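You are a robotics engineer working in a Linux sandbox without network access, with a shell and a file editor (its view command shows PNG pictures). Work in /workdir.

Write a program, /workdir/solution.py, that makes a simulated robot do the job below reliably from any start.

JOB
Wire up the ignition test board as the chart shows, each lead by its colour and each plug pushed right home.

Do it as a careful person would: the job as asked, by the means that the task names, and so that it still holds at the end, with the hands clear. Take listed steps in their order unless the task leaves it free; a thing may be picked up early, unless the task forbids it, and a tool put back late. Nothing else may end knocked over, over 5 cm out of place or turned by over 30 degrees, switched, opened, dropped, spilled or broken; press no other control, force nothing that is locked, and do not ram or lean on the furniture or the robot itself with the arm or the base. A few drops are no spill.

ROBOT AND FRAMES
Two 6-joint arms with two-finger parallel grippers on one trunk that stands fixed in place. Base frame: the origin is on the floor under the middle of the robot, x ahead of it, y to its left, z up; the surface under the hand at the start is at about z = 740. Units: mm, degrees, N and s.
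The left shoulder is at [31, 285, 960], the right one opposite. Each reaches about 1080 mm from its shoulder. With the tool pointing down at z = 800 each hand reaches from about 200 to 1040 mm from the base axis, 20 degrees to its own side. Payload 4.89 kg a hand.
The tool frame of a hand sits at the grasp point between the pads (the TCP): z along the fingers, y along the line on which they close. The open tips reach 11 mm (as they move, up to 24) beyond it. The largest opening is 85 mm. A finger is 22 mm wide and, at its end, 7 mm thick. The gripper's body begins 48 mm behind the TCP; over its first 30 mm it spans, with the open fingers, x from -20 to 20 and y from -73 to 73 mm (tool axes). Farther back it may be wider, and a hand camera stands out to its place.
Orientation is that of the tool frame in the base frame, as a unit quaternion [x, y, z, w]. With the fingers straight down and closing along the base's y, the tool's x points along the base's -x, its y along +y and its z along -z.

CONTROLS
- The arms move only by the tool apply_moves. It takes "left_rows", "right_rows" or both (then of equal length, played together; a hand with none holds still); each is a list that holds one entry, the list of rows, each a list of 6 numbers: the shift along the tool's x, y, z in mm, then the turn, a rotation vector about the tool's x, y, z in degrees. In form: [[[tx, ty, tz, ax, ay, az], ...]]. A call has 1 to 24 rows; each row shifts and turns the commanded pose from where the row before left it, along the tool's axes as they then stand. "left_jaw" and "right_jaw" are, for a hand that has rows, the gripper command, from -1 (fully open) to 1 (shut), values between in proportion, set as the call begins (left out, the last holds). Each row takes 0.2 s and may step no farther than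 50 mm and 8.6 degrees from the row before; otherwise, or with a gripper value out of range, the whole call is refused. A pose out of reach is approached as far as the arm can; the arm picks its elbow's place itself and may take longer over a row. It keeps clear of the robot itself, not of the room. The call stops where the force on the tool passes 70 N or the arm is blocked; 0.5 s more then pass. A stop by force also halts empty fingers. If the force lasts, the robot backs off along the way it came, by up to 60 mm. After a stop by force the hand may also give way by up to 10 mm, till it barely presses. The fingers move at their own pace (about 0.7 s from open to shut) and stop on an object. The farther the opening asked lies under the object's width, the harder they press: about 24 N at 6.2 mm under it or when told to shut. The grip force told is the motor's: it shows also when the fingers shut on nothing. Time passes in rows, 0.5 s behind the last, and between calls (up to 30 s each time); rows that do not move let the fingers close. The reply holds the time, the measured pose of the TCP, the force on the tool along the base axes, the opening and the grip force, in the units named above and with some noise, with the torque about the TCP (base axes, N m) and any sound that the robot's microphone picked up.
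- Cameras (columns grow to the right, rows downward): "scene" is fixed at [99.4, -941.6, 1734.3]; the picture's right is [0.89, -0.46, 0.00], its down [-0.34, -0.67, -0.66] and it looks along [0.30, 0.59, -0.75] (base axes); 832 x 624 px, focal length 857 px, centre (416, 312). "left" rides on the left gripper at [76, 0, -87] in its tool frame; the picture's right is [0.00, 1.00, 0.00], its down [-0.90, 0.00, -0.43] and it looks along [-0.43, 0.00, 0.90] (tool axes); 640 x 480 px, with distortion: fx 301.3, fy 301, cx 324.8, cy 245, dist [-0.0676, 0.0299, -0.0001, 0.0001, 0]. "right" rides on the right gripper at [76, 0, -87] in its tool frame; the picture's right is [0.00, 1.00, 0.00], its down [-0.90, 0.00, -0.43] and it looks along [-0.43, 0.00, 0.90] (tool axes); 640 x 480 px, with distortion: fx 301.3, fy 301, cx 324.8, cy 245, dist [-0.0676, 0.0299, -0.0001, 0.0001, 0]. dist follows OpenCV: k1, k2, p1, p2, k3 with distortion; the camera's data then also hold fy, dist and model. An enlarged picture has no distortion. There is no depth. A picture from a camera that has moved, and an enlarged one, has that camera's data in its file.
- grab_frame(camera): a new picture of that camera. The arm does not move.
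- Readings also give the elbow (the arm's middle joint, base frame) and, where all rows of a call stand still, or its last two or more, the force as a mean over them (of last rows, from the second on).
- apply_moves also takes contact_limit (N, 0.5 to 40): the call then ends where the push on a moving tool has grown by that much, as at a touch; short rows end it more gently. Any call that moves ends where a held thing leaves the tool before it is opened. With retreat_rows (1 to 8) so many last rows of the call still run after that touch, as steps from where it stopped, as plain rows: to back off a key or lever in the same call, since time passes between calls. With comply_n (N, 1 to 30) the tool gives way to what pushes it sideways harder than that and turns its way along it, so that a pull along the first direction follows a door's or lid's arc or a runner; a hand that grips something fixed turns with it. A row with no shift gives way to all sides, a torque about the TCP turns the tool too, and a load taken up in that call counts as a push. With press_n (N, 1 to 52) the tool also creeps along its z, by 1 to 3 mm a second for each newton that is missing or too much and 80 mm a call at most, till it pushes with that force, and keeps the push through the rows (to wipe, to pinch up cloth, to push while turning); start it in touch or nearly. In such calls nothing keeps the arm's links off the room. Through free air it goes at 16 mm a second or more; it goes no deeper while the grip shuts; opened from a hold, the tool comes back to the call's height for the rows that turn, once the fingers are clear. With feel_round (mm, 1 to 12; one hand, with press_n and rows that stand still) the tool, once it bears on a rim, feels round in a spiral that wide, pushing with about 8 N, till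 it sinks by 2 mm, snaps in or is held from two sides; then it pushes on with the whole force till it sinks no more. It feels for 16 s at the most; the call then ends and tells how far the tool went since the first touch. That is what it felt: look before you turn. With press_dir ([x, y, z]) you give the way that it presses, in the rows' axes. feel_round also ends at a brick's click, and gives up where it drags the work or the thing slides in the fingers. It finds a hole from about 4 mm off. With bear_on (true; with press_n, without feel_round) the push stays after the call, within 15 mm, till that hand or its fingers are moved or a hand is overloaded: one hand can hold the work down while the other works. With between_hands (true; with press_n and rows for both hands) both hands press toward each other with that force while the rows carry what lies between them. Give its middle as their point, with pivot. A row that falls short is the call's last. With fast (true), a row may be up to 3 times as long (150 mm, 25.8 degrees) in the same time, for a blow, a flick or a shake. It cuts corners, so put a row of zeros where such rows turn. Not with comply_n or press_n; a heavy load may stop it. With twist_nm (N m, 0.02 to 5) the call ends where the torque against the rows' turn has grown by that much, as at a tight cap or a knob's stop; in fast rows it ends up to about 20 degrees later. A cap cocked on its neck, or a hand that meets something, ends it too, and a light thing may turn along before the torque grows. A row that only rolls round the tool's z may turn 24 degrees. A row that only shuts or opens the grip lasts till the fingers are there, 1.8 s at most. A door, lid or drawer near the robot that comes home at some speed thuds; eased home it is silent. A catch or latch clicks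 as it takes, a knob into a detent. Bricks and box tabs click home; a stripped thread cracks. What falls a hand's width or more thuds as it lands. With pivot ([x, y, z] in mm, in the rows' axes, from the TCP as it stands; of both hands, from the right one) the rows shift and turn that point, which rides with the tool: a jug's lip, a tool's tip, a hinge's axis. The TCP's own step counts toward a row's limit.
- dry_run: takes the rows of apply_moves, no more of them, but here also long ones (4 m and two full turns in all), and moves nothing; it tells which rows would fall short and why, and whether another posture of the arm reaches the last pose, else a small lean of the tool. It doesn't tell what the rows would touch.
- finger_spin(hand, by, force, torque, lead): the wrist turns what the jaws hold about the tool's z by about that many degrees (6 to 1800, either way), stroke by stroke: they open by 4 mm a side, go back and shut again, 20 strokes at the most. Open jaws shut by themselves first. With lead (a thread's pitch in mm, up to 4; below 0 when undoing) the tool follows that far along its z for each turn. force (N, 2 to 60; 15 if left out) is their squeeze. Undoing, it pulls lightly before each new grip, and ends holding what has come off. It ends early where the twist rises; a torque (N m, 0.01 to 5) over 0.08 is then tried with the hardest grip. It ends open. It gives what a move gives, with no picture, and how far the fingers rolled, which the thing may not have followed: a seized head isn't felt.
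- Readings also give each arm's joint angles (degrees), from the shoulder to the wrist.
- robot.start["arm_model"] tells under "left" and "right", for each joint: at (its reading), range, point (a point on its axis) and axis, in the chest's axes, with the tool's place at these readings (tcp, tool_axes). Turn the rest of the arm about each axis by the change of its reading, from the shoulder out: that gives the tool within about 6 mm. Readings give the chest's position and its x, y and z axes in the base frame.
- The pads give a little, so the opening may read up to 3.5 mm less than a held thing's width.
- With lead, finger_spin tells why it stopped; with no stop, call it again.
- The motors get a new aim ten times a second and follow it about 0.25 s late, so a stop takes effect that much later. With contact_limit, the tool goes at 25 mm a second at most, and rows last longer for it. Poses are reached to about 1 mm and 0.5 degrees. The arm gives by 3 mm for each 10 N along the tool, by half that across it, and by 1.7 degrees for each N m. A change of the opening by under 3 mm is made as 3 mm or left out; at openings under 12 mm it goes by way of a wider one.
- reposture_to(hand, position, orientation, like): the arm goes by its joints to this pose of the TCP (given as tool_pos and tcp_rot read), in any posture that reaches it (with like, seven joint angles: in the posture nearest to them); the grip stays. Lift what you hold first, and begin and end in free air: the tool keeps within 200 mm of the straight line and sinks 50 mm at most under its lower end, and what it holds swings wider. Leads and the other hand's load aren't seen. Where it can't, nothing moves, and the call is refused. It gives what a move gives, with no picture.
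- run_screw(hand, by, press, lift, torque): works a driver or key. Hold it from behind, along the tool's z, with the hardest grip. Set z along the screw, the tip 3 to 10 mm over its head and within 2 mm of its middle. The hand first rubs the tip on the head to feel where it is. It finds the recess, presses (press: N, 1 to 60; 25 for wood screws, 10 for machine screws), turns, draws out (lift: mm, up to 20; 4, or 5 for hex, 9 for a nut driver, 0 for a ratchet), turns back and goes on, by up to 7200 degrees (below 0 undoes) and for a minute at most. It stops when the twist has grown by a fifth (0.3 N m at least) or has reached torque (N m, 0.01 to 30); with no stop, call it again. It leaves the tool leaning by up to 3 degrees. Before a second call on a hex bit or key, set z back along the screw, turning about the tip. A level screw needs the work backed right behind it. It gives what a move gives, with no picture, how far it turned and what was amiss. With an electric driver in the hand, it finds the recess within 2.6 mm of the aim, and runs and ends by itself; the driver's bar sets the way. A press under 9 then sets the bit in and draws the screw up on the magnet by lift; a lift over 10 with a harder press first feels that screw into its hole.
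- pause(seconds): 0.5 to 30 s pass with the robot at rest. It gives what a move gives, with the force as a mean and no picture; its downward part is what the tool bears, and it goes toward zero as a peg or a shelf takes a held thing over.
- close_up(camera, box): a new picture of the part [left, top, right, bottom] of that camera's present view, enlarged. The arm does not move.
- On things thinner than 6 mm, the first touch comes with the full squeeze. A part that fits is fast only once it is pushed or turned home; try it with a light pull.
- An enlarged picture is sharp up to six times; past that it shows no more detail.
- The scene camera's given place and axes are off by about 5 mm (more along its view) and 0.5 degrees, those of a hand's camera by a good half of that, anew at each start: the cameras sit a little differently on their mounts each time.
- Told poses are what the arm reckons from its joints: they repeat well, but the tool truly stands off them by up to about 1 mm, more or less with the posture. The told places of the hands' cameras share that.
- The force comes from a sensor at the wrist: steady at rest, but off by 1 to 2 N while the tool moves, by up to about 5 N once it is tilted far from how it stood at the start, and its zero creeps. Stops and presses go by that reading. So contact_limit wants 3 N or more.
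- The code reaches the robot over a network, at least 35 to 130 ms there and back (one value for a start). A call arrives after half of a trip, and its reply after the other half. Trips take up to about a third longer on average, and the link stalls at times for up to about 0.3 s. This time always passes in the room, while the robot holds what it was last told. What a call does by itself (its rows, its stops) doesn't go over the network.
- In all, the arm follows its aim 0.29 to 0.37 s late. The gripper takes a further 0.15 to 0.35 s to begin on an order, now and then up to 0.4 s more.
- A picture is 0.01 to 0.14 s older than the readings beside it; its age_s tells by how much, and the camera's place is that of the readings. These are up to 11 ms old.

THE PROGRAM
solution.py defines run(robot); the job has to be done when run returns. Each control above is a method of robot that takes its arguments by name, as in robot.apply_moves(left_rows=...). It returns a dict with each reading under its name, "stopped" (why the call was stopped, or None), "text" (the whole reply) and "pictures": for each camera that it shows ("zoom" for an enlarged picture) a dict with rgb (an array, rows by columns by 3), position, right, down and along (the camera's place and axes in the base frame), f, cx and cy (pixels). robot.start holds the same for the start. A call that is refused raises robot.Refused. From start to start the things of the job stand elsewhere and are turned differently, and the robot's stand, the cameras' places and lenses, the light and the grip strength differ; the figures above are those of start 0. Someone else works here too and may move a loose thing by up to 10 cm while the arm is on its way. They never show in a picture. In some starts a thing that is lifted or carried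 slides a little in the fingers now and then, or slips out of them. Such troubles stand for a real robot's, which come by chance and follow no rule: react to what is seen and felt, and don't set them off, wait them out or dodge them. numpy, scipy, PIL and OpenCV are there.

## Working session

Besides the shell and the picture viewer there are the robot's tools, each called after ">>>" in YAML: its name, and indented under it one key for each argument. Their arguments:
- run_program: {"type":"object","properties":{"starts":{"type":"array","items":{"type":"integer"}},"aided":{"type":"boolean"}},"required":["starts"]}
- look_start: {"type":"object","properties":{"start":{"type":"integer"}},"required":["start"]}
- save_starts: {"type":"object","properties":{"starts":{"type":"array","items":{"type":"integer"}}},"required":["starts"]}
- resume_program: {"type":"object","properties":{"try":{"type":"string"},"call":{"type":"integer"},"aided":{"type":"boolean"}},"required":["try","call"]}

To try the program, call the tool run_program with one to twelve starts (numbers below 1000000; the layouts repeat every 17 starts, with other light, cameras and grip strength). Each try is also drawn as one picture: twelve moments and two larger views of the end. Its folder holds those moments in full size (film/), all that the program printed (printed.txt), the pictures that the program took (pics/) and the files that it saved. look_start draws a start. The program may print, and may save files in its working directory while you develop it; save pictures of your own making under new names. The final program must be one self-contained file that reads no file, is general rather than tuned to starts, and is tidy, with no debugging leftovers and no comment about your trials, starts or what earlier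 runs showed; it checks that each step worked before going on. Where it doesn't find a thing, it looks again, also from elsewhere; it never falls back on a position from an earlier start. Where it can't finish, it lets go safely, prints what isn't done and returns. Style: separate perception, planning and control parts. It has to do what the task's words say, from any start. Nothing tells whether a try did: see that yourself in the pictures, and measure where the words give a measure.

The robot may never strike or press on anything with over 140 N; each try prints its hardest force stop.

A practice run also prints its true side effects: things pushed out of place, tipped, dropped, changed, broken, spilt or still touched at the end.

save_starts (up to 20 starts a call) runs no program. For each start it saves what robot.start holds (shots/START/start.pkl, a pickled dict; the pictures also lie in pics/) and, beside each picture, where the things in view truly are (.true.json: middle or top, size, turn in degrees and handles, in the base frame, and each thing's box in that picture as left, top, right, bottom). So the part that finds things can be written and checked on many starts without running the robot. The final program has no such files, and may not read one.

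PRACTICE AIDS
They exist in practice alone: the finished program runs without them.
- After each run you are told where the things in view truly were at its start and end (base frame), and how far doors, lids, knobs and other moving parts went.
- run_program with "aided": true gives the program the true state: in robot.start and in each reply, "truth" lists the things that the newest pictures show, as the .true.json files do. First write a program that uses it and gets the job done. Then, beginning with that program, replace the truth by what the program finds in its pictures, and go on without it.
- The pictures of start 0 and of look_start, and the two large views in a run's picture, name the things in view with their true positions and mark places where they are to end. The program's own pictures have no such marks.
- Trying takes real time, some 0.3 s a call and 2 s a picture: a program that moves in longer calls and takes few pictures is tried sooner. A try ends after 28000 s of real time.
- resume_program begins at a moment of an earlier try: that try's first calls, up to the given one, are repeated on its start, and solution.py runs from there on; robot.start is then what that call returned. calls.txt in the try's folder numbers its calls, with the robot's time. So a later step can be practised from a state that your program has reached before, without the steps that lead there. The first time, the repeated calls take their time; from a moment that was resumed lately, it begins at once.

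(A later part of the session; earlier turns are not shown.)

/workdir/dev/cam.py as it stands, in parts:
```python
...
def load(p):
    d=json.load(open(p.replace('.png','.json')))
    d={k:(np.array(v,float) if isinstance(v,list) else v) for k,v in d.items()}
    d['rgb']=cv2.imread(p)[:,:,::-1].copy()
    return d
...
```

View /workdir/runs/008_start0/film.png

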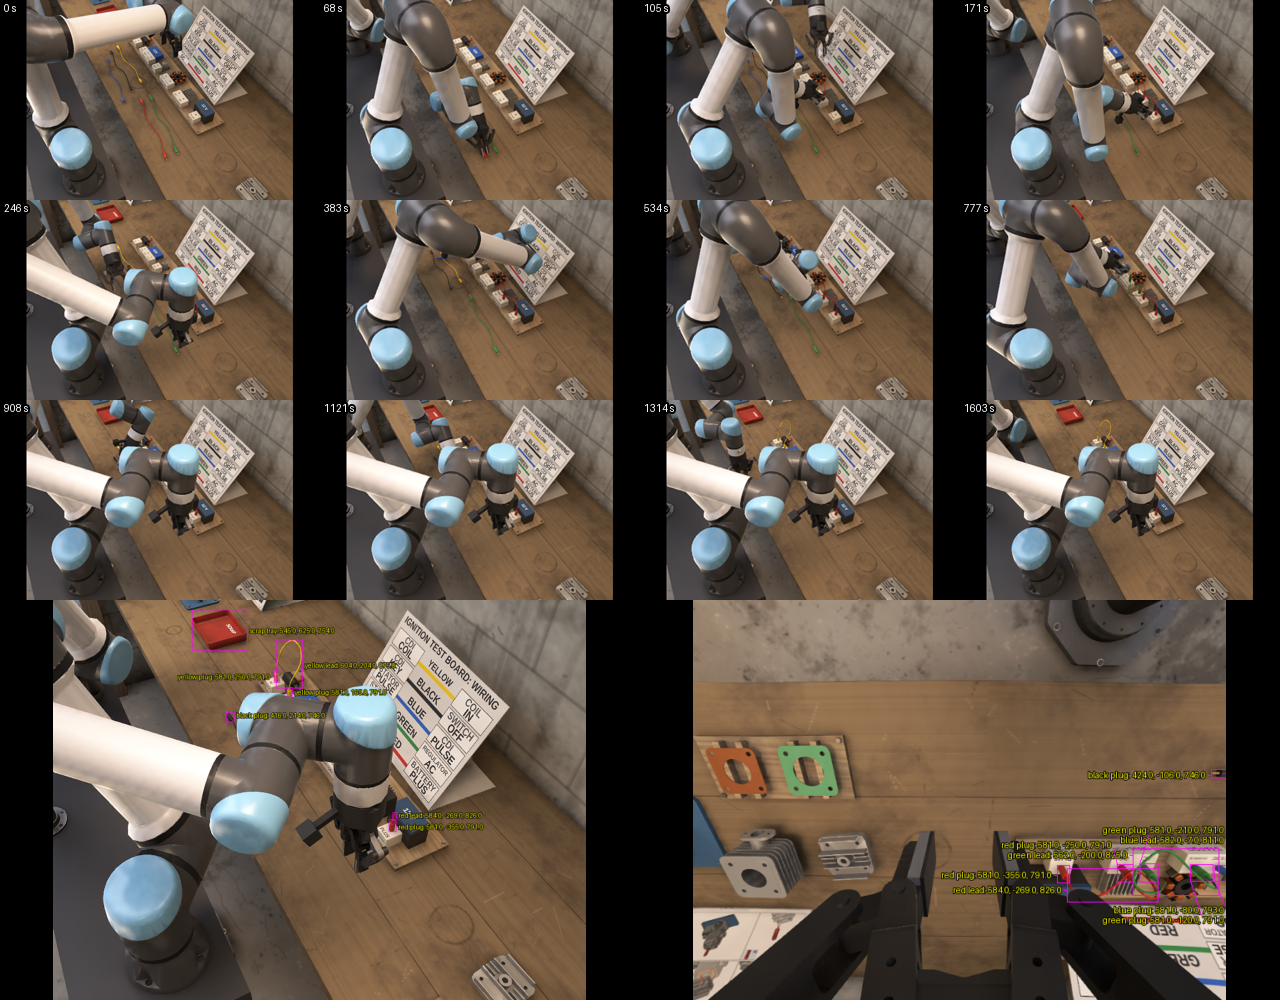

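```bash
cd /workdir && python - <<'E'
import pickle,numpy as np
R=pickle.load(open('runs/008_start0/rec.pkl','rb'))
for i in (112,113,116,117,118):
    n,k,r=R[i]; print(i,n,{a:(np.round(b[0],1).tolist() if 'rows' in a else b) for a,b in k.items()}); print(r['text'][:900]); print(r.keys())
E
grep -v "ends\|old \|TXT stops\|nogo" runs/008_start0/log.txt | cut -c1-180 | sed -n '95,260p'
```

```text
112 apply_moves {'right_rows': [[0.0, 0.0, 0.0, -0.0, 0.0, -0.0]], 'right_jaw': 0.48235294117647054}
time_s: 164.5
left_tool_pos: [600.8, -223.5, 957.5]
left_tcp_rot: [0.7, 0.612, -0.276, 0.243]
left_ft_force: [-1.0, -0.4, -0.4]
left_mean force: [-1.08, -0.37, -0.43]
left_moment: [0.03, -0.11, 0.14]
left_opening: 25.7
left_grip_force: 0.0
left_joint angles: [30.0, 41.7, 0.0, 75.2, 136.7, 50.7, -60.6]
left_elbow: [302.0, 273.0, 1277.1]
right_tool_pos: [564.4, -354.9, 810.6]
right_tcp_rot: [-0.002, 0.921, 0.002, 0.39]
right_ft_force: [-0.5, 1.1, 1.3]
right_mean force: [-0.34, 1.12, 1.96]
right_moment: [-0.1, 0.05, -0.15]
right_opening: 21.8
right_grip_force: 0.1
right_joint angles: [-12.4, 36.9, 0.0, 145.6, 227.6, 80.9, -8.9]
right_elbow: [311.1, -467.8, 1299.9]
right joints allow a turn about the tool's z of: [180.0, -160.0]
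chest position: [-0.0, 0.1, 960.2]
chest axes: [[1.0, 0.0, 0.0], [0.0, 1.0, 0.0], [0.0, 0.0, 1.0]]
dict_keys(['stopped', 'text', 'time_s', 'left_tool_pos', 'left_tcp_rot', 'left_ft_force', 'left_mean force', 'left_moment', 'left_opening', 'left_grip_force', 'left_joint angles', 'left_elbow', 'right_tool_pos', 'right_tcp_rot', 'right_ft_force', 'right_mean force', 'right_moment', 'right_opening', 'right_grip_force', 'right_joint angles', 'right_elbow', "right joints allow a turn about the tool's z of", 'chest position', 'chest axes', 'truth', 'pictures'])
113 apply_moves {'right_rows': [[-0.0, -0.0, -13.8, -0.0, 0.0, -0.0], [-0.0, -0.0, -13.8, -0.0, 0.0, -0.0], [-0.0, 0.0, -13.8, -0.0, 0.0, -0.0], [-0.0, -0.0, -13.8, -0.0, 0.0, -0.0], [0.0, 0.0, 0.0, -0.0, 0.0, -0.0]]}
time_s: 166.2
left_tool_pos: [600.7, -223.6, 957.4]
left_tcp_rot: [0.7, 0.612, -0.276, 0.243]
left_ft_force: [-1.2, -0.2, -0.4]
left_moment: [0.01, -0.13, 0.16]
left_opening: 25.7
left_grip_force: 0.2
left_joint angles: [30.0, 41.7, 0.0, 75.2, 136.7, 50.7, -60.6]
left_elbow: [302.0, 273.0, 1277.1]
right_tool_pos: [525.1, -354.9, 849.4]
right_tcp_rot: [-0.002, 0.921, 0.002, 0.39]
right_ft_force: [-0.5, 2.0, 0.5]
right_moment: [-0.18, -0.03, -0.24]
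right_opening: 21.8
right_grip_force: 0.0
right_joint angles: [-14.2, 26.9, 0.0, 152.6, 224.4, 79.7, -10.1]
right_elbow: [248.0, -460.3, 1339.0]
right joints allow a turn about the tool's z of: [180.0, -160.0]
chest position: [-0.0, 0.1, 960.2]
chest axes: [[1.0, 0.0, 0.0], [0.0, 1.0, 0.0], [0.0, 0.0, 1.0]]
dict_keys(['stopped', 'text', 'time_s', 'left_tool_pos', 'left_tcp_rot', 'left_ft_force', 'left_moment', 'left_opening', 'left_grip_force', 'left_joint angles', 'left_elbow', 'right_tool_pos', 'right_tcp_rot', 'right_ft_force', 'right_moment', 'right_opening', 'right_grip_force', 'right_joint angles', 'right_elbow', "right joints allow a turn about the tool's z of", 'chest position', 'chest axes', 'truth', 'pictures'])
116 apply_moves {'left_rows': [[-9.5, 0.0, -10.1, -0.0, -0.0, -0.0], [26.5, -17.7, -29.3, -3.6, 2.4, -4.0], [28.8, -13.9, -29.1, -3.4, 2.4, -4.2], [30.9, -10.0, -28.6, -3.3, 2.4, -4.3], [32.7, -5.9, -27.7, -3.1, 2.4, -4.5], [34.1, -1.9, -26.5, -2.9, 2.4, -4.6], [35.2, 2.2, -25.1, -2.7, 2.4, -4.7], [35.8, 6.3, -23.4, -2.5, 2.4, -4.8], [36.1, 10.3, -21.5, -2.3, 2.4, -4.9], [35.9, 14.2, -19.5, -2.1, 2.4, -5.0], [35.2, 18.0, -17.5, -1.9, 2.4, -5.1], [34.2, 21.6, -15.4, -1.7, 2.4, -5.2], [32.7, 25.1, -13.3, -1.5, 2.4, -5.2], [30.7, 28.3, -11.3, -1.2, 2.4, -5.3], [28.4, 31.2, -9.4, -1.0, 2.4, -5.3], [25.7, 33.9, -7.7, -0.8, 2.4, -5.4], [22.7, 36.3, -6.2, -0.6, 2.4, -5.4], [19.4, 38.3, -5.0, -0.3, 2.4, -5.4], [15.9, 40.0, -4.0, -0.1, 2.4, -5.4], [-0.0, -0.0, -0.0, 0.0, -0.0, 0.0], [0.0, 0.0, 0.0, 0.0, 0.0, -0.0]]}
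time_s: 171.4
left_tool_pos: [379.0, 520.7, 1030.0]
left_tcp_rot: [-0.002, 1.0, 0.0, 0.0]
left_ft_force: [-0.2, -0.5, -0.4]
left_mean force: [-0.7, 0.27, -0.17]
left_moment: [0.07, -0.04, 0.01]
left_opening: 25.7
left_grip_force: 0.0
left_joint angles: [-41.1, -24.8, 0.0, 125.7, 100.8, 90.0, -40.9]
left_elbow: [-69.9, 297.9, 1346.1]
right_tool_pos: [525.3, -354.5, 849.5]
right_tcp_rot: [-0.002, 0.921, 0.001, 0.39]
right_ft_force: [-0.3, 1.8, 0.5]
right_mean force: [-0.53, 1.71, 0.29]
right_moment: [-0.16, 0.01, -0.22]
right_opening: 21.8
right_grip_force: 0.0
right_joint angles: [-14.2, 26.8, 0.0, 152.5, 224.3, 79.7, -10.1]
right_elbow: [248.0, -460.3, 1339.0]
left joints allow a turn about the tool's z of: [130.0, -210.0]
chest position: [-0.0, 0.1, 960.2]
chest axes: [[1.0, 0.0, 0.0], [0.0, 1.0, 0.0], [0.0, 0.0, 1.0]]
dict_keys(['stopped', 'text', 'time_s', 'left_tool_pos', 'left_tcp_rot', 'left_ft_force', 'left_mean force', 'left_moment', 'left_opening', 'left_grip_force', 'left_joint angles', 'left_elbow', 'right_tool_pos', 'right_tcp_rot', 'right_ft_force', 'right_mean force', 'right_moment', 'right_opening', 'right_grip_force', 'right_joint angles', 'right_elbow', "left joints allow a turn about the tool's z of", 'chest position', 'chest axes', 'truth', 'pictures'])
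117 apply_moves {'right_rows': [[0.0, 0.0, -23.3, -0.0, 0.0, -0.0], [-0.0, 0.0, -23.3, -0.0, 0.0, -0.0], [-0.0, 0.0, -23.3, -0.0, 0.0, -0.0], [-17.1, -0.0, -16.7, -0.0, 0.0, -0.0], [-17.1, -0.0, -16.7, -0.0, 0.0, -0.0], [-17.1, -0.0, -16.7, -0.0, 0.0, -0.0], [0.0, 0.0, 0.0, -0.0, 0.0, -0.0]]}
time_s: 172.7
left_tool_pos: [379.0, 520.7, 1030.1]
left_tcp_rot: [-0.002, 1.0, 0.0, 0.0]
left_ft_force: [-0.2, -0.2, -0.5]
left_moment: [0.03, -0.04, 0.01]
left_opening: 25.7
left_grip_force: 0.0
left_joint angles: [-41.1, -24.8, 0.0, 125.6, 100.8, 90.0, -40.9]
left_elbow: [-69.9, 297.9, 1346.1]
right_tool_pos: [480.4, -354.7, 893.0]
right_tcp_rot: [-0.001, 0.921, 0.001, 0.39]
right_ft_force: [-0.2, 1.7, 0.6]
right_moment: [-0.15, 0.01, -0.22]
right_opening: 21.8
right_grip_force: 0.0
right_joint angles: [-17.0, 10.8, 0.0, 159.5, 214.8, 77.7, -12.1]
right_elbow: [137.9, -437.2, 1378.0]
right hand out of reach, approached as far as the arm can: row 3 (row 3: the arm would meet the robot's body; short by 7.0 mm and 0.0 degrees)
right joints allow a turn about the tool's z of: [180.0, -160.0]
chest position: [-0.1, 0.1, 960.2]
chest axes: [[1.0, -0.0001, 0.0], [0.0001, 1.0, 0.0], [0.0, 0.0
dict_keys(['stopped', 'text', 'time_s', 'left_tool_pos', 'left_tcp_rot', 'left_ft_force', 'left_moment', 'left_opening', 'left_grip_force', 'left_joint angles', 'left_elbow', 'right_tool_pos', 'right_tcp_rot', 'right_ft_force', 'right_moment', 'right_opening', 'right_grip_force', 'right_joint angles', 'right_elbow', 'right hand out of reach, approached as far as the arm can', "right joints allow a turn about the tool's z of", 'chest position', 'chest axes', 'truth', 'pictures'])
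118 apply_moves {'right_rows': [[0.0, 0.0, 0.0, -0.0, 0.0, -0.0], [-3.0, 18.4, 3.1, 0.0, 8.0, 0.0], [-3.4, 18.4, 2.6, 0.0, 8.0, 0.0], [-3.7, 18.4, 2.1, 0.0, 8.0, 0.0], [-4.0, 18.4, 1.6, 0.0, 8.0, 0.0], [-4.2, 18.4, 1.0, 0.0, 8.0, 0.0], [-4.3, 18.5, 0.4, 0.0, 8.0, 0.0], [-4.3, 18.5, -0.2, -0.0, 8.0, 0.0], [-1.6, 0.0, 9.0, -0.0, -0.0, -0.0], [0.0, 0.0, 0.0, 0.0, -0.0, -0.0]], 'right_jaw': 0.388235294117647}
time_s: 175.6
left_tool_pos: [379.0, 520.8, 1030.1]
left_tcp_rot: [-0.002, 1.0, 0.0, 0.0]
left_ft_force: [-0.5, -0.4, -0.1]
left_moment: [0.05, -0.09, 0.01]
left_opening: 25.7
left_grip_force: 0.1
left_joint angles: [-41.1, -24.8, 0.0, 125.6, 100.8, 90.0, -40.9]
left_elbow: [-69.9, 297.9, 1346.1]
right_tool_pos: [510.1, -225.9, 884.5]
right_tcp_rot: [0.0, 0.996, 0.001, -0.086]
right_ft_force: [1.2, -0.3, -0.2]
right_moment: [0.02, 0.19, -0.01]
right_opening: 26.1
right_grip_force: 0.1
right_joint angles: [6.8, 13.3, 0.0, 113.2, 116.7, 88.7, 6.7]
right_elbow: [156.8, -400.9, 1374.1]
right joints allow a turn about the tool's z of: [160.0, -180.0]
chest position: [-0.0, 0.1, 960.2]
chest axes: [[1.0, 0.0001, 0.0], [-0.0001, 1.0, 0.0], [0.0, 0.0, 1.0]]
dict_keys(['stopped', 'text', 'time_s', 'left_tool_pos', 'left_tcp_rot', 'left_ft_force', 'left_moment', 'left_opening', 'left_grip_force', 'left_joint angles', 'left_elbow', 'right_tool_pos', 'right_tcp_rot', 'right_ft_force', 'right_moment', 'right_opening', 'right_grip_force', 'right_joint angles', 'right_elbow', "right joints allow a turn about the tool's z of", 'chest position', 'chest axes', 'truth', 'pictures'])
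[397 t670 p93] TRANSFER green [ 659.1 -125.9    6.3] yaw-140 tilt-3 s0.56 STATOR CHARGE cost0.00 right 38
[399 t676 p94]   track green [ 456.5 -408.5  746.6] yaw-141 tilt1 s0.80 d [0.1 0.8 0. ]  err[0.9 0.7 0.5] truetilt0
[401 t678 p95]   track green [ 456.5 -408.6  746.7] yaw-141 tilt2 s0.86 d [-0.  -0.2  0.1]  err[0.8 0.6 0.5] truetilt0
[404 t681 p96]   track green [ 456.5 -408.8  746.8] yaw-141 tilt3 s0.83 d [ 0.  -0.2  0.1]  err[0.9 0.4 0.5] truetilt0
[406 t684 p96]   pick (array([-1.1, -0. , 23.6]), 52) open 12.5 grip 23.3 z 766.8
[413 t697 p98]   held green [ 581.7 -119.1  824.7] yaw178 tilt87 s0.74 d [ 0.4  0.9 -1.4] dtip [-0.9  0.9 -1.4]  err[ 0.4  0.9 -0.2] truetilt87
[418 t701 p100]   held green [ 582.  -120.1  812. ] yaw16 tilt90 s0.73 d [ 0.2 -0.1  0.2] dtip [ 0.3 -0.1  0.2]  err[ 0.   0.9 -1. ] truetilt90
[423 t704 p102]   held green [ 581.2 -119.5  812.1] yaw-45 tilt90 s0.73 d [-0.2 -0.1  0.2] dtip [-0.1 -0.2  0.2]  err[ 0.2  0.5 -0.9] truetilt90
[423 t704 p102]   line_up True miss [0.2 0.1 3.9] offs {'right': array([-0. ,  0.1, -0. ]), 'left': array([ 0.1,  0.5, -0.7])} watch -110 43
[427 t712 p102]   TXT heard: snap
[427 t712 p102]   push True -1.7/2 3.5/6 7.3/15 11.7/10* F [-0.9  2.1  9.8]
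[432 t716 p104]   standing green -0.5  err[0.1 0.4 0.3] truetilt89
[434 t722 p104] TRANSFER -> True
[440 t730 p107] TRANSFER black [ 213.9 -288.3    7.2] yaw94 tilt-0 s0.57 SWITCH OFF cost0.19 left 45
[443 t740 p108]   track black [286.   34.7 747.5] yaw65 tilt-0 s0.12 d [-6.2 -0.6 -0. ]  err[-135.5  145.1    1.5] truetilt0
[443 t740 p108]   pick None open 49.9 grip 0.1 z 825.2
[445 t744 p108] TRANSFER -> False
[451 t751 p111] TRANSFER blue [ 162.5 -175.9    8.9] yaw-131 tilt-3 s0.60 STATOR PULSE cost0.47 right 45
[454 t764 p112]   track blue [406.6  88.1 749.3] yaw-132 tilt-2 s0.80 d [2.4 1.  0.1]  err[0.6 0.7 0.5] truetilt-5
[456 t765 p113]   track blue [406.8  87.9 749.4] yaw-132 tilt-2 s0.86 d [ 0.1 -0.3  0.1]  err[0.8 0.4 0.6] truetilt-5
[459 t769 p114]   track blue [406.8  88.1 749.5] yaw-132 tilt-2 s0.82 d [-0.   0.2  0.1]  err[0.8 0.6 0.7] truetilt-5
[461 t771 p114]   pick (array([-2.8,  0. , 24.1]), 45) open 12.5 grip 24.0 z 768.0
[468 t784 p116]   held blue [581.3 -79.5 824.4] yaw168 tilt86 s0.60 d [ 1.1  0.5 -1.4] dtip [-0.2  0.8 -1.3]  err[-0.1 -0.4 -0.6] truetilt86
[473 t788 p118]   held blue [581.3 -80.3 812.4] yaw88 tilt89 s0.58 d [ 0.1 -0.2 -0. ] dtip [ 0.  -0.1 -0. ]  err[ 0.3 -0.2 -0.6] truetilt89
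[473 t788 p118]   line_up True miss [ 0.4 -0.2  4.1] offs {'right': array([-0. ,  0.1, -0.1]), 'left': array([ 0.1,  0.5, -0.7])} watch -110 43
[478 t797 p118]   TXT heard: snap
[478 t797 p118]   push True -1.2/2 4.1/8 7.5/16 9.8/16 10.4/20* F [-2.1  1.4 20.2]
[483 t801 p120]   standing blue 0.75  err[-0.1  1.4 -1.7] truetilt87
[485 t808 p120] TRANSFER -> True
[492 t819 p123] TRANSFER blue [ 229.  -153.5    7.4] yaw100 tilt2 s0.54 CDI PULSE cost0.00 left 45
[494 t826 p124]   track blue [427.9  19.9 747.7] yaw101 tilt6 s0.78 d [ 0.9 -0.9  0. ]  err[-0.3 -0.3  0.1] truetilt6
[496 t827 p125]   track blue [427.7  19.7 747.8] yaw101 tilt7 s0.75 d [-0.2 -0.2  0.1]  err[-0.5 -0.5  0.1] truetilt6
[499 t831 p126]   track blue [427.7  19.8 748.1] yaw101 tilt7 s0.77 d [0.  0.1 0.3]  err[-0.4 -0.4  0.4] truetilt6
[501 t834 p126]   pick (array([-1.4,  0. , 21.3]), 45) open 12.5 grip 23.7 z 765.7
[507 t846 p128]   held blue [578.4  87.6 823.7] yaw-163 tilt88 s0.67 d [-0.4  0.3  0.1] dtip [-0.9 -0.   0.1]  err[-0.8  0.6 -0.3] truetilt87
[510 t847 p130]   held blue [578.9  87.3 808.9] yaw-167 tilt90 s0.69 d [ 0.3  0.1 -0.2] dtip [ 0.2  0.4 -0.2]  err[-1.1  0.2 -1.1] truetilt89
[513 t849 p132]   held blue [578.8  87.2 809.1] yaw-162 tilt90 s0.69 d [-0.  -0.   0.2] dtip [ 0.  -0.   0.2]  err[-1.2  0.2 -0.9] truetilt89
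[516 t850 p134]   held blue [578.8  87.2 809.1] yaw-162 tilt90 s0.68 d [-0.  0.  0.] dtip [0. 0. 0.]  err[-1.2  0.2 -0.9] truetilt89
[519 t851 p136]   held blue [578.8  87.2 809.1] yaw-157 tilt90 s0.69 d [ 0.  0. -0.] dtip [-0. -0. -0.]  err[-1.2  0.2 -0.9] truetilt89
[519 t851 p136]   line_up False miss [-1.5  1.8  0.8] offs {'left': array([-0.2, -0.2, -0.5]), 'right': array([-0.7, -0.1,  0.2])} watch 110 43
[523 t855 p138]   held blue [578.9  87.3 824. ] yaw-118 tilt89 s0.68 d [-0.1 -0.1  0.1] dtip [-0.  -0.3  0.1]  err[-1.2  0.2  0. ] truetilt89
[526 t856 p140]   held blue [578.9  87.2 809.2] yaw-156 tilt89 s0.67 d [ 0.2  0.1 -0.2] dtip [ 0.1  0.2 -0.2]  err[-1.2  0.2 -0.8] truetilt89
[529 t858 p142]   held blue [578.8  87.3 809.3] yaw-148 tilt89 s0.67 d [-0.   0.  -0.1] dtip [-0.   0.  -0.1]  err[-1.2  0.2 -0.7] truetilt89
[532 t859 p144]   held blue [578.9  87.3 809.3] yaw-151 tilt89 s0.67 d [ 0.  0. -0.] dtip [ 0.  0. -0.]  err[-1.2  0.2 -0.7] truetilt89
[535 t860 p146]   held blue [578.8  87.3 809.3] yaw-146 tilt89 s0.67 d [-0.  0. -0.] dtip [-0. -0. -0.]  err[-1.2  0.2 -0.7] truetilt89
[535 t860 p146]   line_up False miss [-1.6  1.7  1. ] offs {'left': array([-0.2, -0.2, -0.5]), 'right': array([-0.6, -0.2,  0.2])} watch 120 43
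[539 t864 p148]   held blue [579.5  87.2 823.7] yaw-99 tilt89 s0.50 d [0.9 0.  0.1] dtip [ 1.  -0.3  0.1]  err[-0.5  0.1 -0.3] truetilt89
[542 t866 p150]   held blue [578.9  87.7 809.3] yaw-144 tilt89 s0.55 d [ 0.   0.1 -0.2] dtip [-0.2  0.3 -0.2]  err[-0.2  0.7 -0.7] truetilt89
[545 t867 p152]   held blue [578.4  86.7 809.3] yaw-125 tilt89 s0.59 d [-0.2 -0.3  0.1] dtip [-0.3 -0.3  0.1]  err[ 0.3  0.6 -0.7] truetilt89
[548 t868 p154]   held blue [578.9  87.6 809.3] yaw-59 tilt89 s0.56 d [ 0.3  0.3 -0.1] dtip [ 0.4  0.3 -0.1]  err[-0.1  0.5 -0.6] truetilt90
[551 t870 p156]   held blue [578.9  87.4 809.1] yaw-65 tilt90 s0.58 d [ 0.1 -0.3 -0. ] dtip [ 0.2 -0.2 -0. ]  err[-0.1  0.3 -0.9] truetilt89
[551 t870 p156]   line_up False miss [-1.2  1.8  0.9] offs {'left': array([-0.3, -0.4, -0.6]), 'right': array([-0.4,  0. ,  0.1])} watch 98 43
[555 t874 p158]   held blue [578.4  87.4 823.4] yaw-98 tilt89 s0.61 d [-0.3 -0.  -0. ] dtip [-0.3 -0.2  0. ]  err[-0.7  0.3 -0.6] truetilt89
[558 t875 p160]   held blue [578.4  87.4 809.1] yaw-133 tilt89 s0.61 d [-0.1  0.5  0.1] dtip [-0.2  0.7  0.1]  err[-0.6  0.3 -0.9] truetilt89
[561 t877 p162]   held blue [578.5  87.4 809.2] yaw-118 tilt89 s0.61 d [ 0.1 -0.   0.1] dtip [ 0.1 -0.1  0.1]  err[-0.6  0.4 -0.8] truetilt89
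[564 t878 p164]   held blue [578.4  87.4 809.1] yaw-126 tilt89 s0.61 d [-0.  -0.  -0.1] dtip [-0.   0.  -0.1]  err[-0.6  0.4 -0.9] truetilt89
[567 t879 p166]   held blue [578.4  87.4 809.1] yaw-127 tilt89 s0.62 d [-0.  0.  0.] dtip [-0. -0.  0.]  err[-0.6  0.4 -0.9] truetilt89
[567 t879 p166]   line_up False miss [-1.9  1.8  0.8] offs {'left': array([-0.2,  0. , -0.4])} watch 125 33
[571 t884 p168]   held blue [577.9  86.9 823.8] yaw-138 tilt88 s0.66 d [-0.4 -0.2  0.1] dtip [-0.8 -0.5  0.1]  err[-1.2  0.8 -0.2] truetilt89
[574 t885 p170]   held blue [578.2  87.4 809.3] yaw-63 tilt90 s0.75 d [-0.1 -0.3  0. ] dtip [ 0. -0.  0.]  err[-0.8  0.4 -0.7] truetilt90
[577 t887 p172]   held blue [578.8  86.9 809.1] yaw-69 tilt90 s0.69 d [-0.1 -0.1 -0.1] dtip [ 0.1 -0.2 -0.1]  err[-1.2  0.8 -0.9] truetilt89
[580 t888 p174]   held blue [579.1  87.2 809.3] yaw-152 tilt89 s0.69 d [0.1 0.2 0.2] dtip [-0.1  0.4  0.2]  err[-1.   1.1  0.3] truetilt89
[583 t890 p176]   held blue [578.9  87.3 808.9] yaw-28 tilt90 s0.71 d [-0.1  0.1 -0.3] dtip [ 0.2  0.3 -0.3]  err[-1.1  1.3 -0.1] truetilt90
[583 t890 p176]   line_up False miss [-1.2  1.8  0.7] offs {'left': array([-0.1, -0.2, -0.4]), 'right': array([-0.9,  0.2, -0.1])} watch 75 48
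[587 t893 p178]   held blue [579.5  87.1 824. ] yaw-158 tilt87 s0.66 d [ 0.8 -0.   0. ] dtip [-0.1 -0.4  0.1]  err[-0.8  1.  -0. ] truetilt89
[590 t895 p180]   held blue [577.5  87.5 809.2] yaw-19 tilt88 s0.65 d [-0.9 -0.1  0.1] dtip [-0.1 -0.   0.1]  err[-1.3  0.4 -0.8] truetilt88
[593 t896 p182]   held blue [579.8  88.3 808.9] yaw-170 tilt86 s0.59 d [1.  0.4 0.1] dtip [-0.7  0.5  0.1]  err[-0.6  1.2 -0.1] truetilt89
[596 t898 p184]   held blue [577.8  87.1 809.1] yaw-10 tilt86 s0.64 d [-0.8 -0.1 -0.1] dtip [ 0.7 -0.2 -0.1]  err[-0.8  1.1 -0.9] truetilt86
[599 t899 p186]   held blue [579.5  87.6 809.1] yaw-165 tilt87 s0.59 d [0.8 0.1 0. ] dtip [-0.5 -0.   0.1]  err[ 0.1  0.5 -0.9] truetilt89
[599 t899 p186]   line_up False miss [-2.1  1.8  0.9] offs {'left': array([-0.2, -0.1, -0.4]), 'right': array([-1. , -0.1, -0.1])} watch 90 28
[605 t914 p186]   LAY_DOWN
[605 t914 p186] TRANSFER -> False
[611 t920 p189] TRANSFER blue [ 178.2 -164.6   10.6] yaw180 tilt24 s0.58 CDI PULSE cost0.00 left 45
[613 t926 p190]   track blue [416.7  71.9 750.9] yaw179 tilt24 s0.77 d [1.  0.4 0.1]  err[-0.8 -0.   0.5] truetilt22
[615 t928 p191]   track blue [416.7  72.1 751. ] yaw179 tilt24 s0.76 d [0.  0.2 0. ]  err[-0.7  0.2  0.5] truetilt22
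[618 t931 p192]   track blue [416.4  71.9 751.2] yaw179 tilt24 s0.79 d [-0.4 -0.2  0.2]  err[-1.1 -0.   0.8] truetilt22
[620 t934 p192]   pick (array([-2.8, -0. , 20. ]), 45) open 12.1 grip 23.4 z 770.9
[625 t943 p194]   held blue [579.1  88.2 824.9] yaw-137 tilt88 s0.65 d [0.3 0.4 0.8] dtip [-0.2 -0.3  0.8]  err[-1.1  1.1 -0.1] truetilt88
[628 t945 p196]   held blue [578.3  88.6 809.1] yaw-113 tilt89 s0.66 d [ 0.1 -0.2  0.4] dtip [ 0.  -0.   0.4]  err[-0.7  0.5  0.1] truetilt89
[631 t946 p198]   held blue [578.3  88.6 809.3] yaw-121 tilt89 s0.66 d [-0.  -0.   0.1] dtip [-0.1  0.   0.1]  err[-0.8  0.5  0.3] truetilt89
[634 t947 p200]   held blue [578.2  88.8 809.3] yaw-96 tilt89 s0.68 d [-0.1  0.1 -0.1] dtip [-0.1  0.1 -0.1]  err[-0.8  0.6  0.3] truetilt89
[637 t949 p202]   held blue [578.3  88.8 809.3] yaw-92 tilt89 s0.66 d [ 0. -0.  0.] dtip [ 0.1 -0.   0. ]  err[-0.7  0.6 -0.7] truetilt89
[637 t949 p202]   line_up False miss [-2.   2.8  1. ] offs {'left': array([-0.1, -0.3, -0.3]), 'right': array([-0.6,  0.1,  0.4])} watch 110 43
[641 t952 p204]   held blue [578.5  88.6 823.4] yaw-75 tilt88 s0.70 d [-0.3  0.3 -0.1] dtip [-0.1  0.1 -0.1]  err[-1.5  0.5 -0.6] truetilt89
[644 t954 p206]   held blue [578.6  88.3 808.9] yaw-102 tilt89 s0.68 d [ 0.4 -0.4 -0.2] dtip [ 0.3 -0.2 -0.2]  err[-0.4  0.2 -0.1] truetilt89
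[647 t955 p208]   held blue [578.7  88.3 809. ] yaw-112 tilt89 s0.66 d [ 0.1 -0.  -0. ] dtip [ 0.   0.1 -0. ]  err[-0.4  0.2 -0. ] truetilt89
[650 t957 p210]   held blue [578.7  88.3 809. ] yaw-112 tilt89 s0.68 d [-0.1  0.   0. ] dtip [-0.1  0.   0. ]  err[-0.4  0.2 -0. ] truetilt89
[653 t958 p212]   held blue [578.7  88.2 809. ] yaw-112 tilt89 s0.68 d [ 0.1 -0.1  0. ] dtip [ 0.1 -0.1  0. ]  err[-0.4  0.1 -0. ] truetilt89
[653 t958 p212]   line_up False miss [-1.7  2.4  0.7] offs {'left': array([-0.2, -0.4, -0.6]), 'right': array([-0.6, -0.1,  0.3])} watch 120 43
[657 t962 p214]   held blue [578.4  88.5 823.8] yaw-123 tilt88 s0.59 d [-0.1  0.4  0.1] dtip [-0.4  0.1  0.1]  err[-0.7  0.3 -0.2] truetilt89
[660 t963 p216]   held blue [578.3  88.3 809.3] yaw-104 tilt89 s0.69 d [ 0.1 -0.3  0. ] dtip [0.1 0.  0. ]  err[-0.8  0.3 -0.7] truetilt90
[663 t965 p218]   held blue [578.2  88.4 809.4] yaw-110 tilt89 s0.65 d [-0.1  0.1 -0. ] dtip [-0.1  0.1 -0. ]  err[-0.8  0.4 -0.6] truetilt90
[666 t966 p220]   held blue [578.3  88.4 809.4] yaw-110 tilt89 s0.66 d [ 0.  -0.  -0.1] dtip [ 0.  -0.  -0.1]  err[-0.8  0.3 -0.6] truetilt90
[669 t968 p222]   held blue [578.3  88.4 809.4] yaw-112 tilt89 s0.69 d [0.  0.  0.1] dtip [-0.   0.   0.1]  err[-0.8  0.4 -0.6] truetilt90
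[669 t968 p222]   line_up False miss [-2.1  2.8  1.1] offs {'left': array([-0.2, -0.1, -0.5]), 'right': array([-1. , -0.2, -0.1])} watch 98 43
[673 t971 p224]   held blue [579.1  88.1 823.5] yaw-50 tilt88 s0.65 d [ 0.3  0.1 -0.2] dtip [ 0.9 -0.2 -0.2]  err[-0.8  1.  -0.5] truetilt90
[676 t973 p226]   held blue [578.5  88.5 809.5] yaw-90 tilt89 s0.66 d [ 0.3 -0.2 -0. ] dtip [ 0.3 -0.1 -0. ]  err[-0.5  0.4 -0.5] truetilt89
[679 t974 p228]   held blue [578.6  88.4 809.5] yaw-100 tilt89 s0.68 d [ 0.1 -0.   0.1] dtip [-0.   0.   0.1]  err[-0.5  0.3 -0.5] truetilt89
[682 t976 p230]   held blue [578.6  88.3 809.6] yaw-104 tilt89 s0.68 d [ 0. -0.  0.] dtip [0. 0. 0.]  err[-0.4  0.3 -0.4] truetilt89
[685 t977 p232]   held blue [578.6  88.3 809.5] yaw-108 tilt89 s0.68 d [ 0. -0. -0.] dtip [-0.  0. -0.]  err[-0.4  0.3 -0.5] truetilt89
[685 t977 p232]   line_up False miss [-1.7  2.6  1.3] offs {'left': array([-0.2, -0.3, -0.4])} watch 125 33
[689 t981 p234]   held blue [578.   88.6 823.6] yaw-137 tilt88 s0.66 d [-0.5  0.5 -0.1] dtip [-1.1  0.2 -0.1]  err[-1.2  0.5 -0.4] truetilt89
[692 t983 p236]   held blue [579.   88.1 809.8] yaw-92 tilt89 s0.70 d [-0.1 -0.3  0.3] dtip [-0.1 -0.1  0.3]  err[-1.   1.  -0.2] truetilt90
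[695 t984 p238]   held blue [579.   88.1 809.9] yaw-88 tilt89 s0.71 d [-0. -0.  0.] dtip [ 0. -0.  0.]  err[-1.   1.  -0.1] truetilt90
[698 t986 p240]   held blue [579.   88.1 809.9] yaw-86 tilt89 s0.70 d [-0.  0. -0.] dtip [ 0.  0. -0.]  err[-1.   1.  -0.1] truetilt90
[701 t987 p242]   held blue [579.   88.1 809.9] yaw-89 tilt89 s0.70 d [ 0. -0.  0.] dtip [-0.  0.  0.]  err[-1.   1.  -0.1] truetilt90
[701 t987 p242]   line_up False miss [-1.2  2.2  1.6] offs {'left': array([-0.1, -0.3, -0.3]), 'right': array([-0.8,  0.1, -0.2])} watch 75 48
[705 t991 p244]   held blue [578.9  88.4 823.5] yaw-93 tilt88 s0.67 d [ 0.   0.4 -0.1] dtip [-0.   0.1 -0.1]  err[-1.1  0.2 -0.5] truetilt90
[708 t993 p246]   held blue [578.8  88.2 809.6] yaw-107 tilt88 s0.68 d [-0.1 -0.2  0.4] dtip [-0.3 -0.1  0.4]  err[-1.2  1.  -0.4] truetilt90
[711 t994 p248]   held blue [578.8  88.5 808.7] yaw-125 tilt89 s0.69 d [ 0.1  0.1 -0.1] dtip [ 0.   0.3 -0.1]  err[-1.3  1.4 -0.3] truetilt90
[714 t995 p250]   held blue [576.8  88.5 808.6] yaw-172 tilt79 s0.68 d [-2.   0.1 -0.1] dtip [-6.2 -0.   0.3]  err[-4.3  1.3 -0.3] truetilt89
[718 t998 p252]   held blue [578.5  87.9 809.2] yaw-162 tilt87 s0.66 d [-0.9 -0.   0. ] dtip [-2.1  0.1  0.1]  err[-4.8  0.8 -0.7] truetilt79
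[718 t998 p252]   line_up False miss [-3.   2.1  1. ] offs {'left': array([-0.1, -0.2, -0.3]), 'right': array([-0.9, -0.1, -0.1])} watch 90 28
[724 t1014 p252]   LAY_DOWN
[724 t1014 p252] TRANSFER -> False
[738 t1038 p255] SHIFT blue [ 179.6 -137.6   -7.1] open 16 to [ 252.1 -158.5   -9.2] yaw-35>-62 cost0.44
[744 t1046 p258] TRANSFER blue [ 231.1 -179.5    8.4] yaw132 tilt14 s0.56 CDI PULSE cost0.00 left 45
[746 t1052 p259]   track blue [401.8  18.4 748.7] yaw132 tilt14 s0.80 d [ 0.8 -0.2  0. ]  err[-1.1  0.7 -0.7] truetilt15
[748 t1053 p260]   track blue [401.9  18.2 748.8] yaw132 tilt14 s0.78 d [ 0.2 -0.1  0.1]  err[-0.9  0.6 -0.7] truetilt15
[751 t1057 p261]   track blue [402.   18.2 749.9] yaw132 tilt15 s0.80 d [ 0.1 -0.1  1.1]  err[-0.9  0.5  0.4] truetilt15
[753 t1059 p261]   pick (array([-0.6,  0. , 21.1]), 45) open 12.5 grip 23.6 z 768.4
[758 t1070 p263]   held blue [581.   86.3 826.5] yaw-128 tilt89 s0.66 d [0.8 0.6 0. ] dtip [0.4 0.1 0.1]  err[-0.1  1.2 -0.5] truetilt88
[763 t1074 p265]   held blue [580.9  86.1 811.5] yaw-122 tilt90 s0.74 d [ 0.2 -0.2  0.1] dtip [0.1 0.1 0.1]  err[-0.1  1.  -0.5] truetilt89
[768 t1077 p267]   held blue [581.   86.1 811.5] yaw-63 tilt89 s0.68 d [ 0.   0.2 -0.1] dtip [ 0.1  0.1 -0.1]  err[ 0.   1.  -0.5] truetilt90
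[773 t1081 p269]   held blue [580.8  85.3 811.6] yaw-69 tilt89 s0.73 d [-0.1 -0.2  0.1] dtip [-0.2 -0.2  0.1]  err[-0.2  0.2 -0.4] truetilt90
[778 t1084 p271]   held blue [580.8  85.3 811.5] yaw-66 tilt89 s0.69 d [-0.1  0.3  0.1] dtip [-0.   0.2  0.1]  err[-0.2  0.2 -0.5] truetilt90
[778 t1084 p271]   line_up True miss [ 0.8 -0.4  3.2] offs {'left': array([-0.2, -0.1, -0.3])} watch 110 43
[782 t1092 p271]   TXT heard: snap
[782 t1092 p271]   push True -2.3/4 3.6/9 7.3/18 11.6/14* F [-1.7  2.5 13.6]
[787 t1096 p273]   standing blue -0.5  err[-0.8  0.4  0.3] truetilt88
[789 t1102 p273] TRANSFER -> True
[795 t1110 p276] TRANSFER yellow [ 272.5 -111.7    5.8] yaw-89 tilt-0 s0.45 CDI COIL cost0.75 left 45
[797 t1116 p277]   track yellow [467.9 -20.8 747.7] yaw-89 tilt3 s0.83 d [-1.1  1.8  1.7]  err[-2.   0.2  1.5] truetilt0
[799 t1118 p278]   track yellow [467.9 -20.7 748.7] yaw-89 tilt3 s0.81 d [0.  0.1 1. ]  err[-2.   0.3  2.4] truetilt0
[802 t1121 p279]   track yellow [468.  -20.6 748.9] yaw-89 tilt3 s0.83 d [0.1 0.1 0.1]  err[-1.9  0.4  2.6] truetilt0
[804 t1123 p279]   pick (array([-0.9, -0. , 22.1]), 45) open 12.5 grip 23.4 z 765.8
[812 t1138 p281]   held yellow [580.5 166.6 825.6] yaw-168 tilt87 s0.78 d [ 1.1  0.6 -0.4] dtip [-0.   0.3 -0.4]  err[-1.8  0.5 -0.4] truetilt87
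[817 t1142 p283]   held yellow [580.4 165.3 811.8] yaw-94 tilt89 s0.77 d [0.1 0.  0.1] dtip [ 0.2 -0.2  0.1]  err[-1.6  1.2 -0.2] truetilt89
[820 t1143 p285]   held yellow [579.6 165.7 811.9] yaw-103 tilt89 s0.78 d [-0.2 -0.1  0. ] dtip [-0.3  0.1  0. ]  err[-1.4  0.6 -0.1] truetilt89
[820 t1143 p285]   line_up True miss [-0.4 -0.   3.7] offs {'left': array([-0.2, -0.2, -0.5]), 'right': array([-0.9, -0.1,  0.4])} watch 110 43
[824 t1150 p285]   TXT heard: snap
[824 t1150 p285]   push True -1.5/4 4.5/10 8.0/19 11.7/17* F [-1.3  1.9 16.6]
[829 t1154 p287]   standing yellow -0.5  err[-1.1  0.4  0.3] truetilt90
[831 t1161 p287] TRANSFER -> True
[837 t1168 p290] TRANSFER yellow [ -59.5 -102.7    5.8] yaw148 tilt0 s0.44 COIL IN cost0.00 left 45
[839 t1174 p291]   track yellow [477.4 309.6 746.9] yaw144 tilt4 s0.73 d [0.8 0.1 0.8]  err[-1.5  0.1 -0.5] truetilt4
[841 t1175 p292]   track yellow [477.5 309.6 748.3] yaw144 tilt5 s0.74 d [0.1 0.1 1.4]  err[-1.3  0.1  0.7] truetilt4
[844 t1179 p293]   track yellow [477.5 309.4 749.8] yaw144 tilt6 s0.77 d [ 0.  -0.2  1.5]  err[-1.3 -0.1  2.1] truetilt4
[846 t1181 p293]   pick (array([-0.1,  0. , 20.5]), 45) open 12.1 grip 24.1 z 765.8
[853 t1194 p295]   held yellow [580.5 250.7 826.2] yaw-111 tilt89 s0.75 d [ 0.9  0.6 -0.5] dtip [ 0.7  0.  -0.5]  err[-1.6  0.5 -0.8] truetilt89
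[858 t1198 p297]   held yellow [579.9 250.6 812.2] yaw-114 tilt89 s0.75 d [ 0.1 -0.3  0.2] dtip [-0.1 -0.1  0.2]  err[-1.1  0.5 -0.8] truetilt89
[858 t1198 p297]   line_up True miss [ 0.2 -0.2  4. ] offs {'left': array([-0.2, -0.1, -0.5]), 'right': array([-1.3, -0.2,  0.3])} watch 110 43
[862 t1205 p297]   TXT heard: snap
[862 t1205 p297]   push True -1.0/4 4.2/10 7.9/19 11.8/16* F [-2.7 -1.2 15.6]
[867 t1210 p299]   standing yellow -1.0  err[-1.5  0.4  0.3] truetilt90
[869 t1216 p299] TRANSFER -> True
[875 t1224 p302] TRANSFER black [ 150.1 -289.8    7.1] yaw-97 tilt5 s0.59 SWITCH OFF cost0.80 left 45
[877 t1229 p303]   track black [286.3  97.3 747.4] yaw-90 tilt5 s0.17 d [-4.1 -1.7  0. ]  err[-129.7 -122.6    0.9] truetilt0
[877 t1229 p303]   pick None open 49.9 grip 0.0 z 827.3
[879 t1233 p303] TRANSFER -> False
[894 t1264 p306] SHIFT black [ 224.1 -289.5  -20.6] open 25 to [ 374.1 -134.   -18.6] yaw80>130 cost0.88
[901 t1276 p309] TRANSFER black [ 205.4 -289.9    5.9] yaw99 tilt-0 s0.59 CDI KEY cost0.43 left 45
[903 t1282 p310]   track black [288.3  55.5 746.2] yaw91 tilt-0 s0.15 d [-2.2 11.7  0. ]  err[-127.8 -152.5    0.2] truetilt0
[903 t1282 p310]   pick None open 49.9 grip 0.1 z 825.5
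[905 t1285 p310] TRANSFER -> False
[911 t1293 p313] TRANSFER black [ 216.8 -289.7    6.2] yaw100 tilt-0 s0.62 CDI KEY cost0.39 left 45
```

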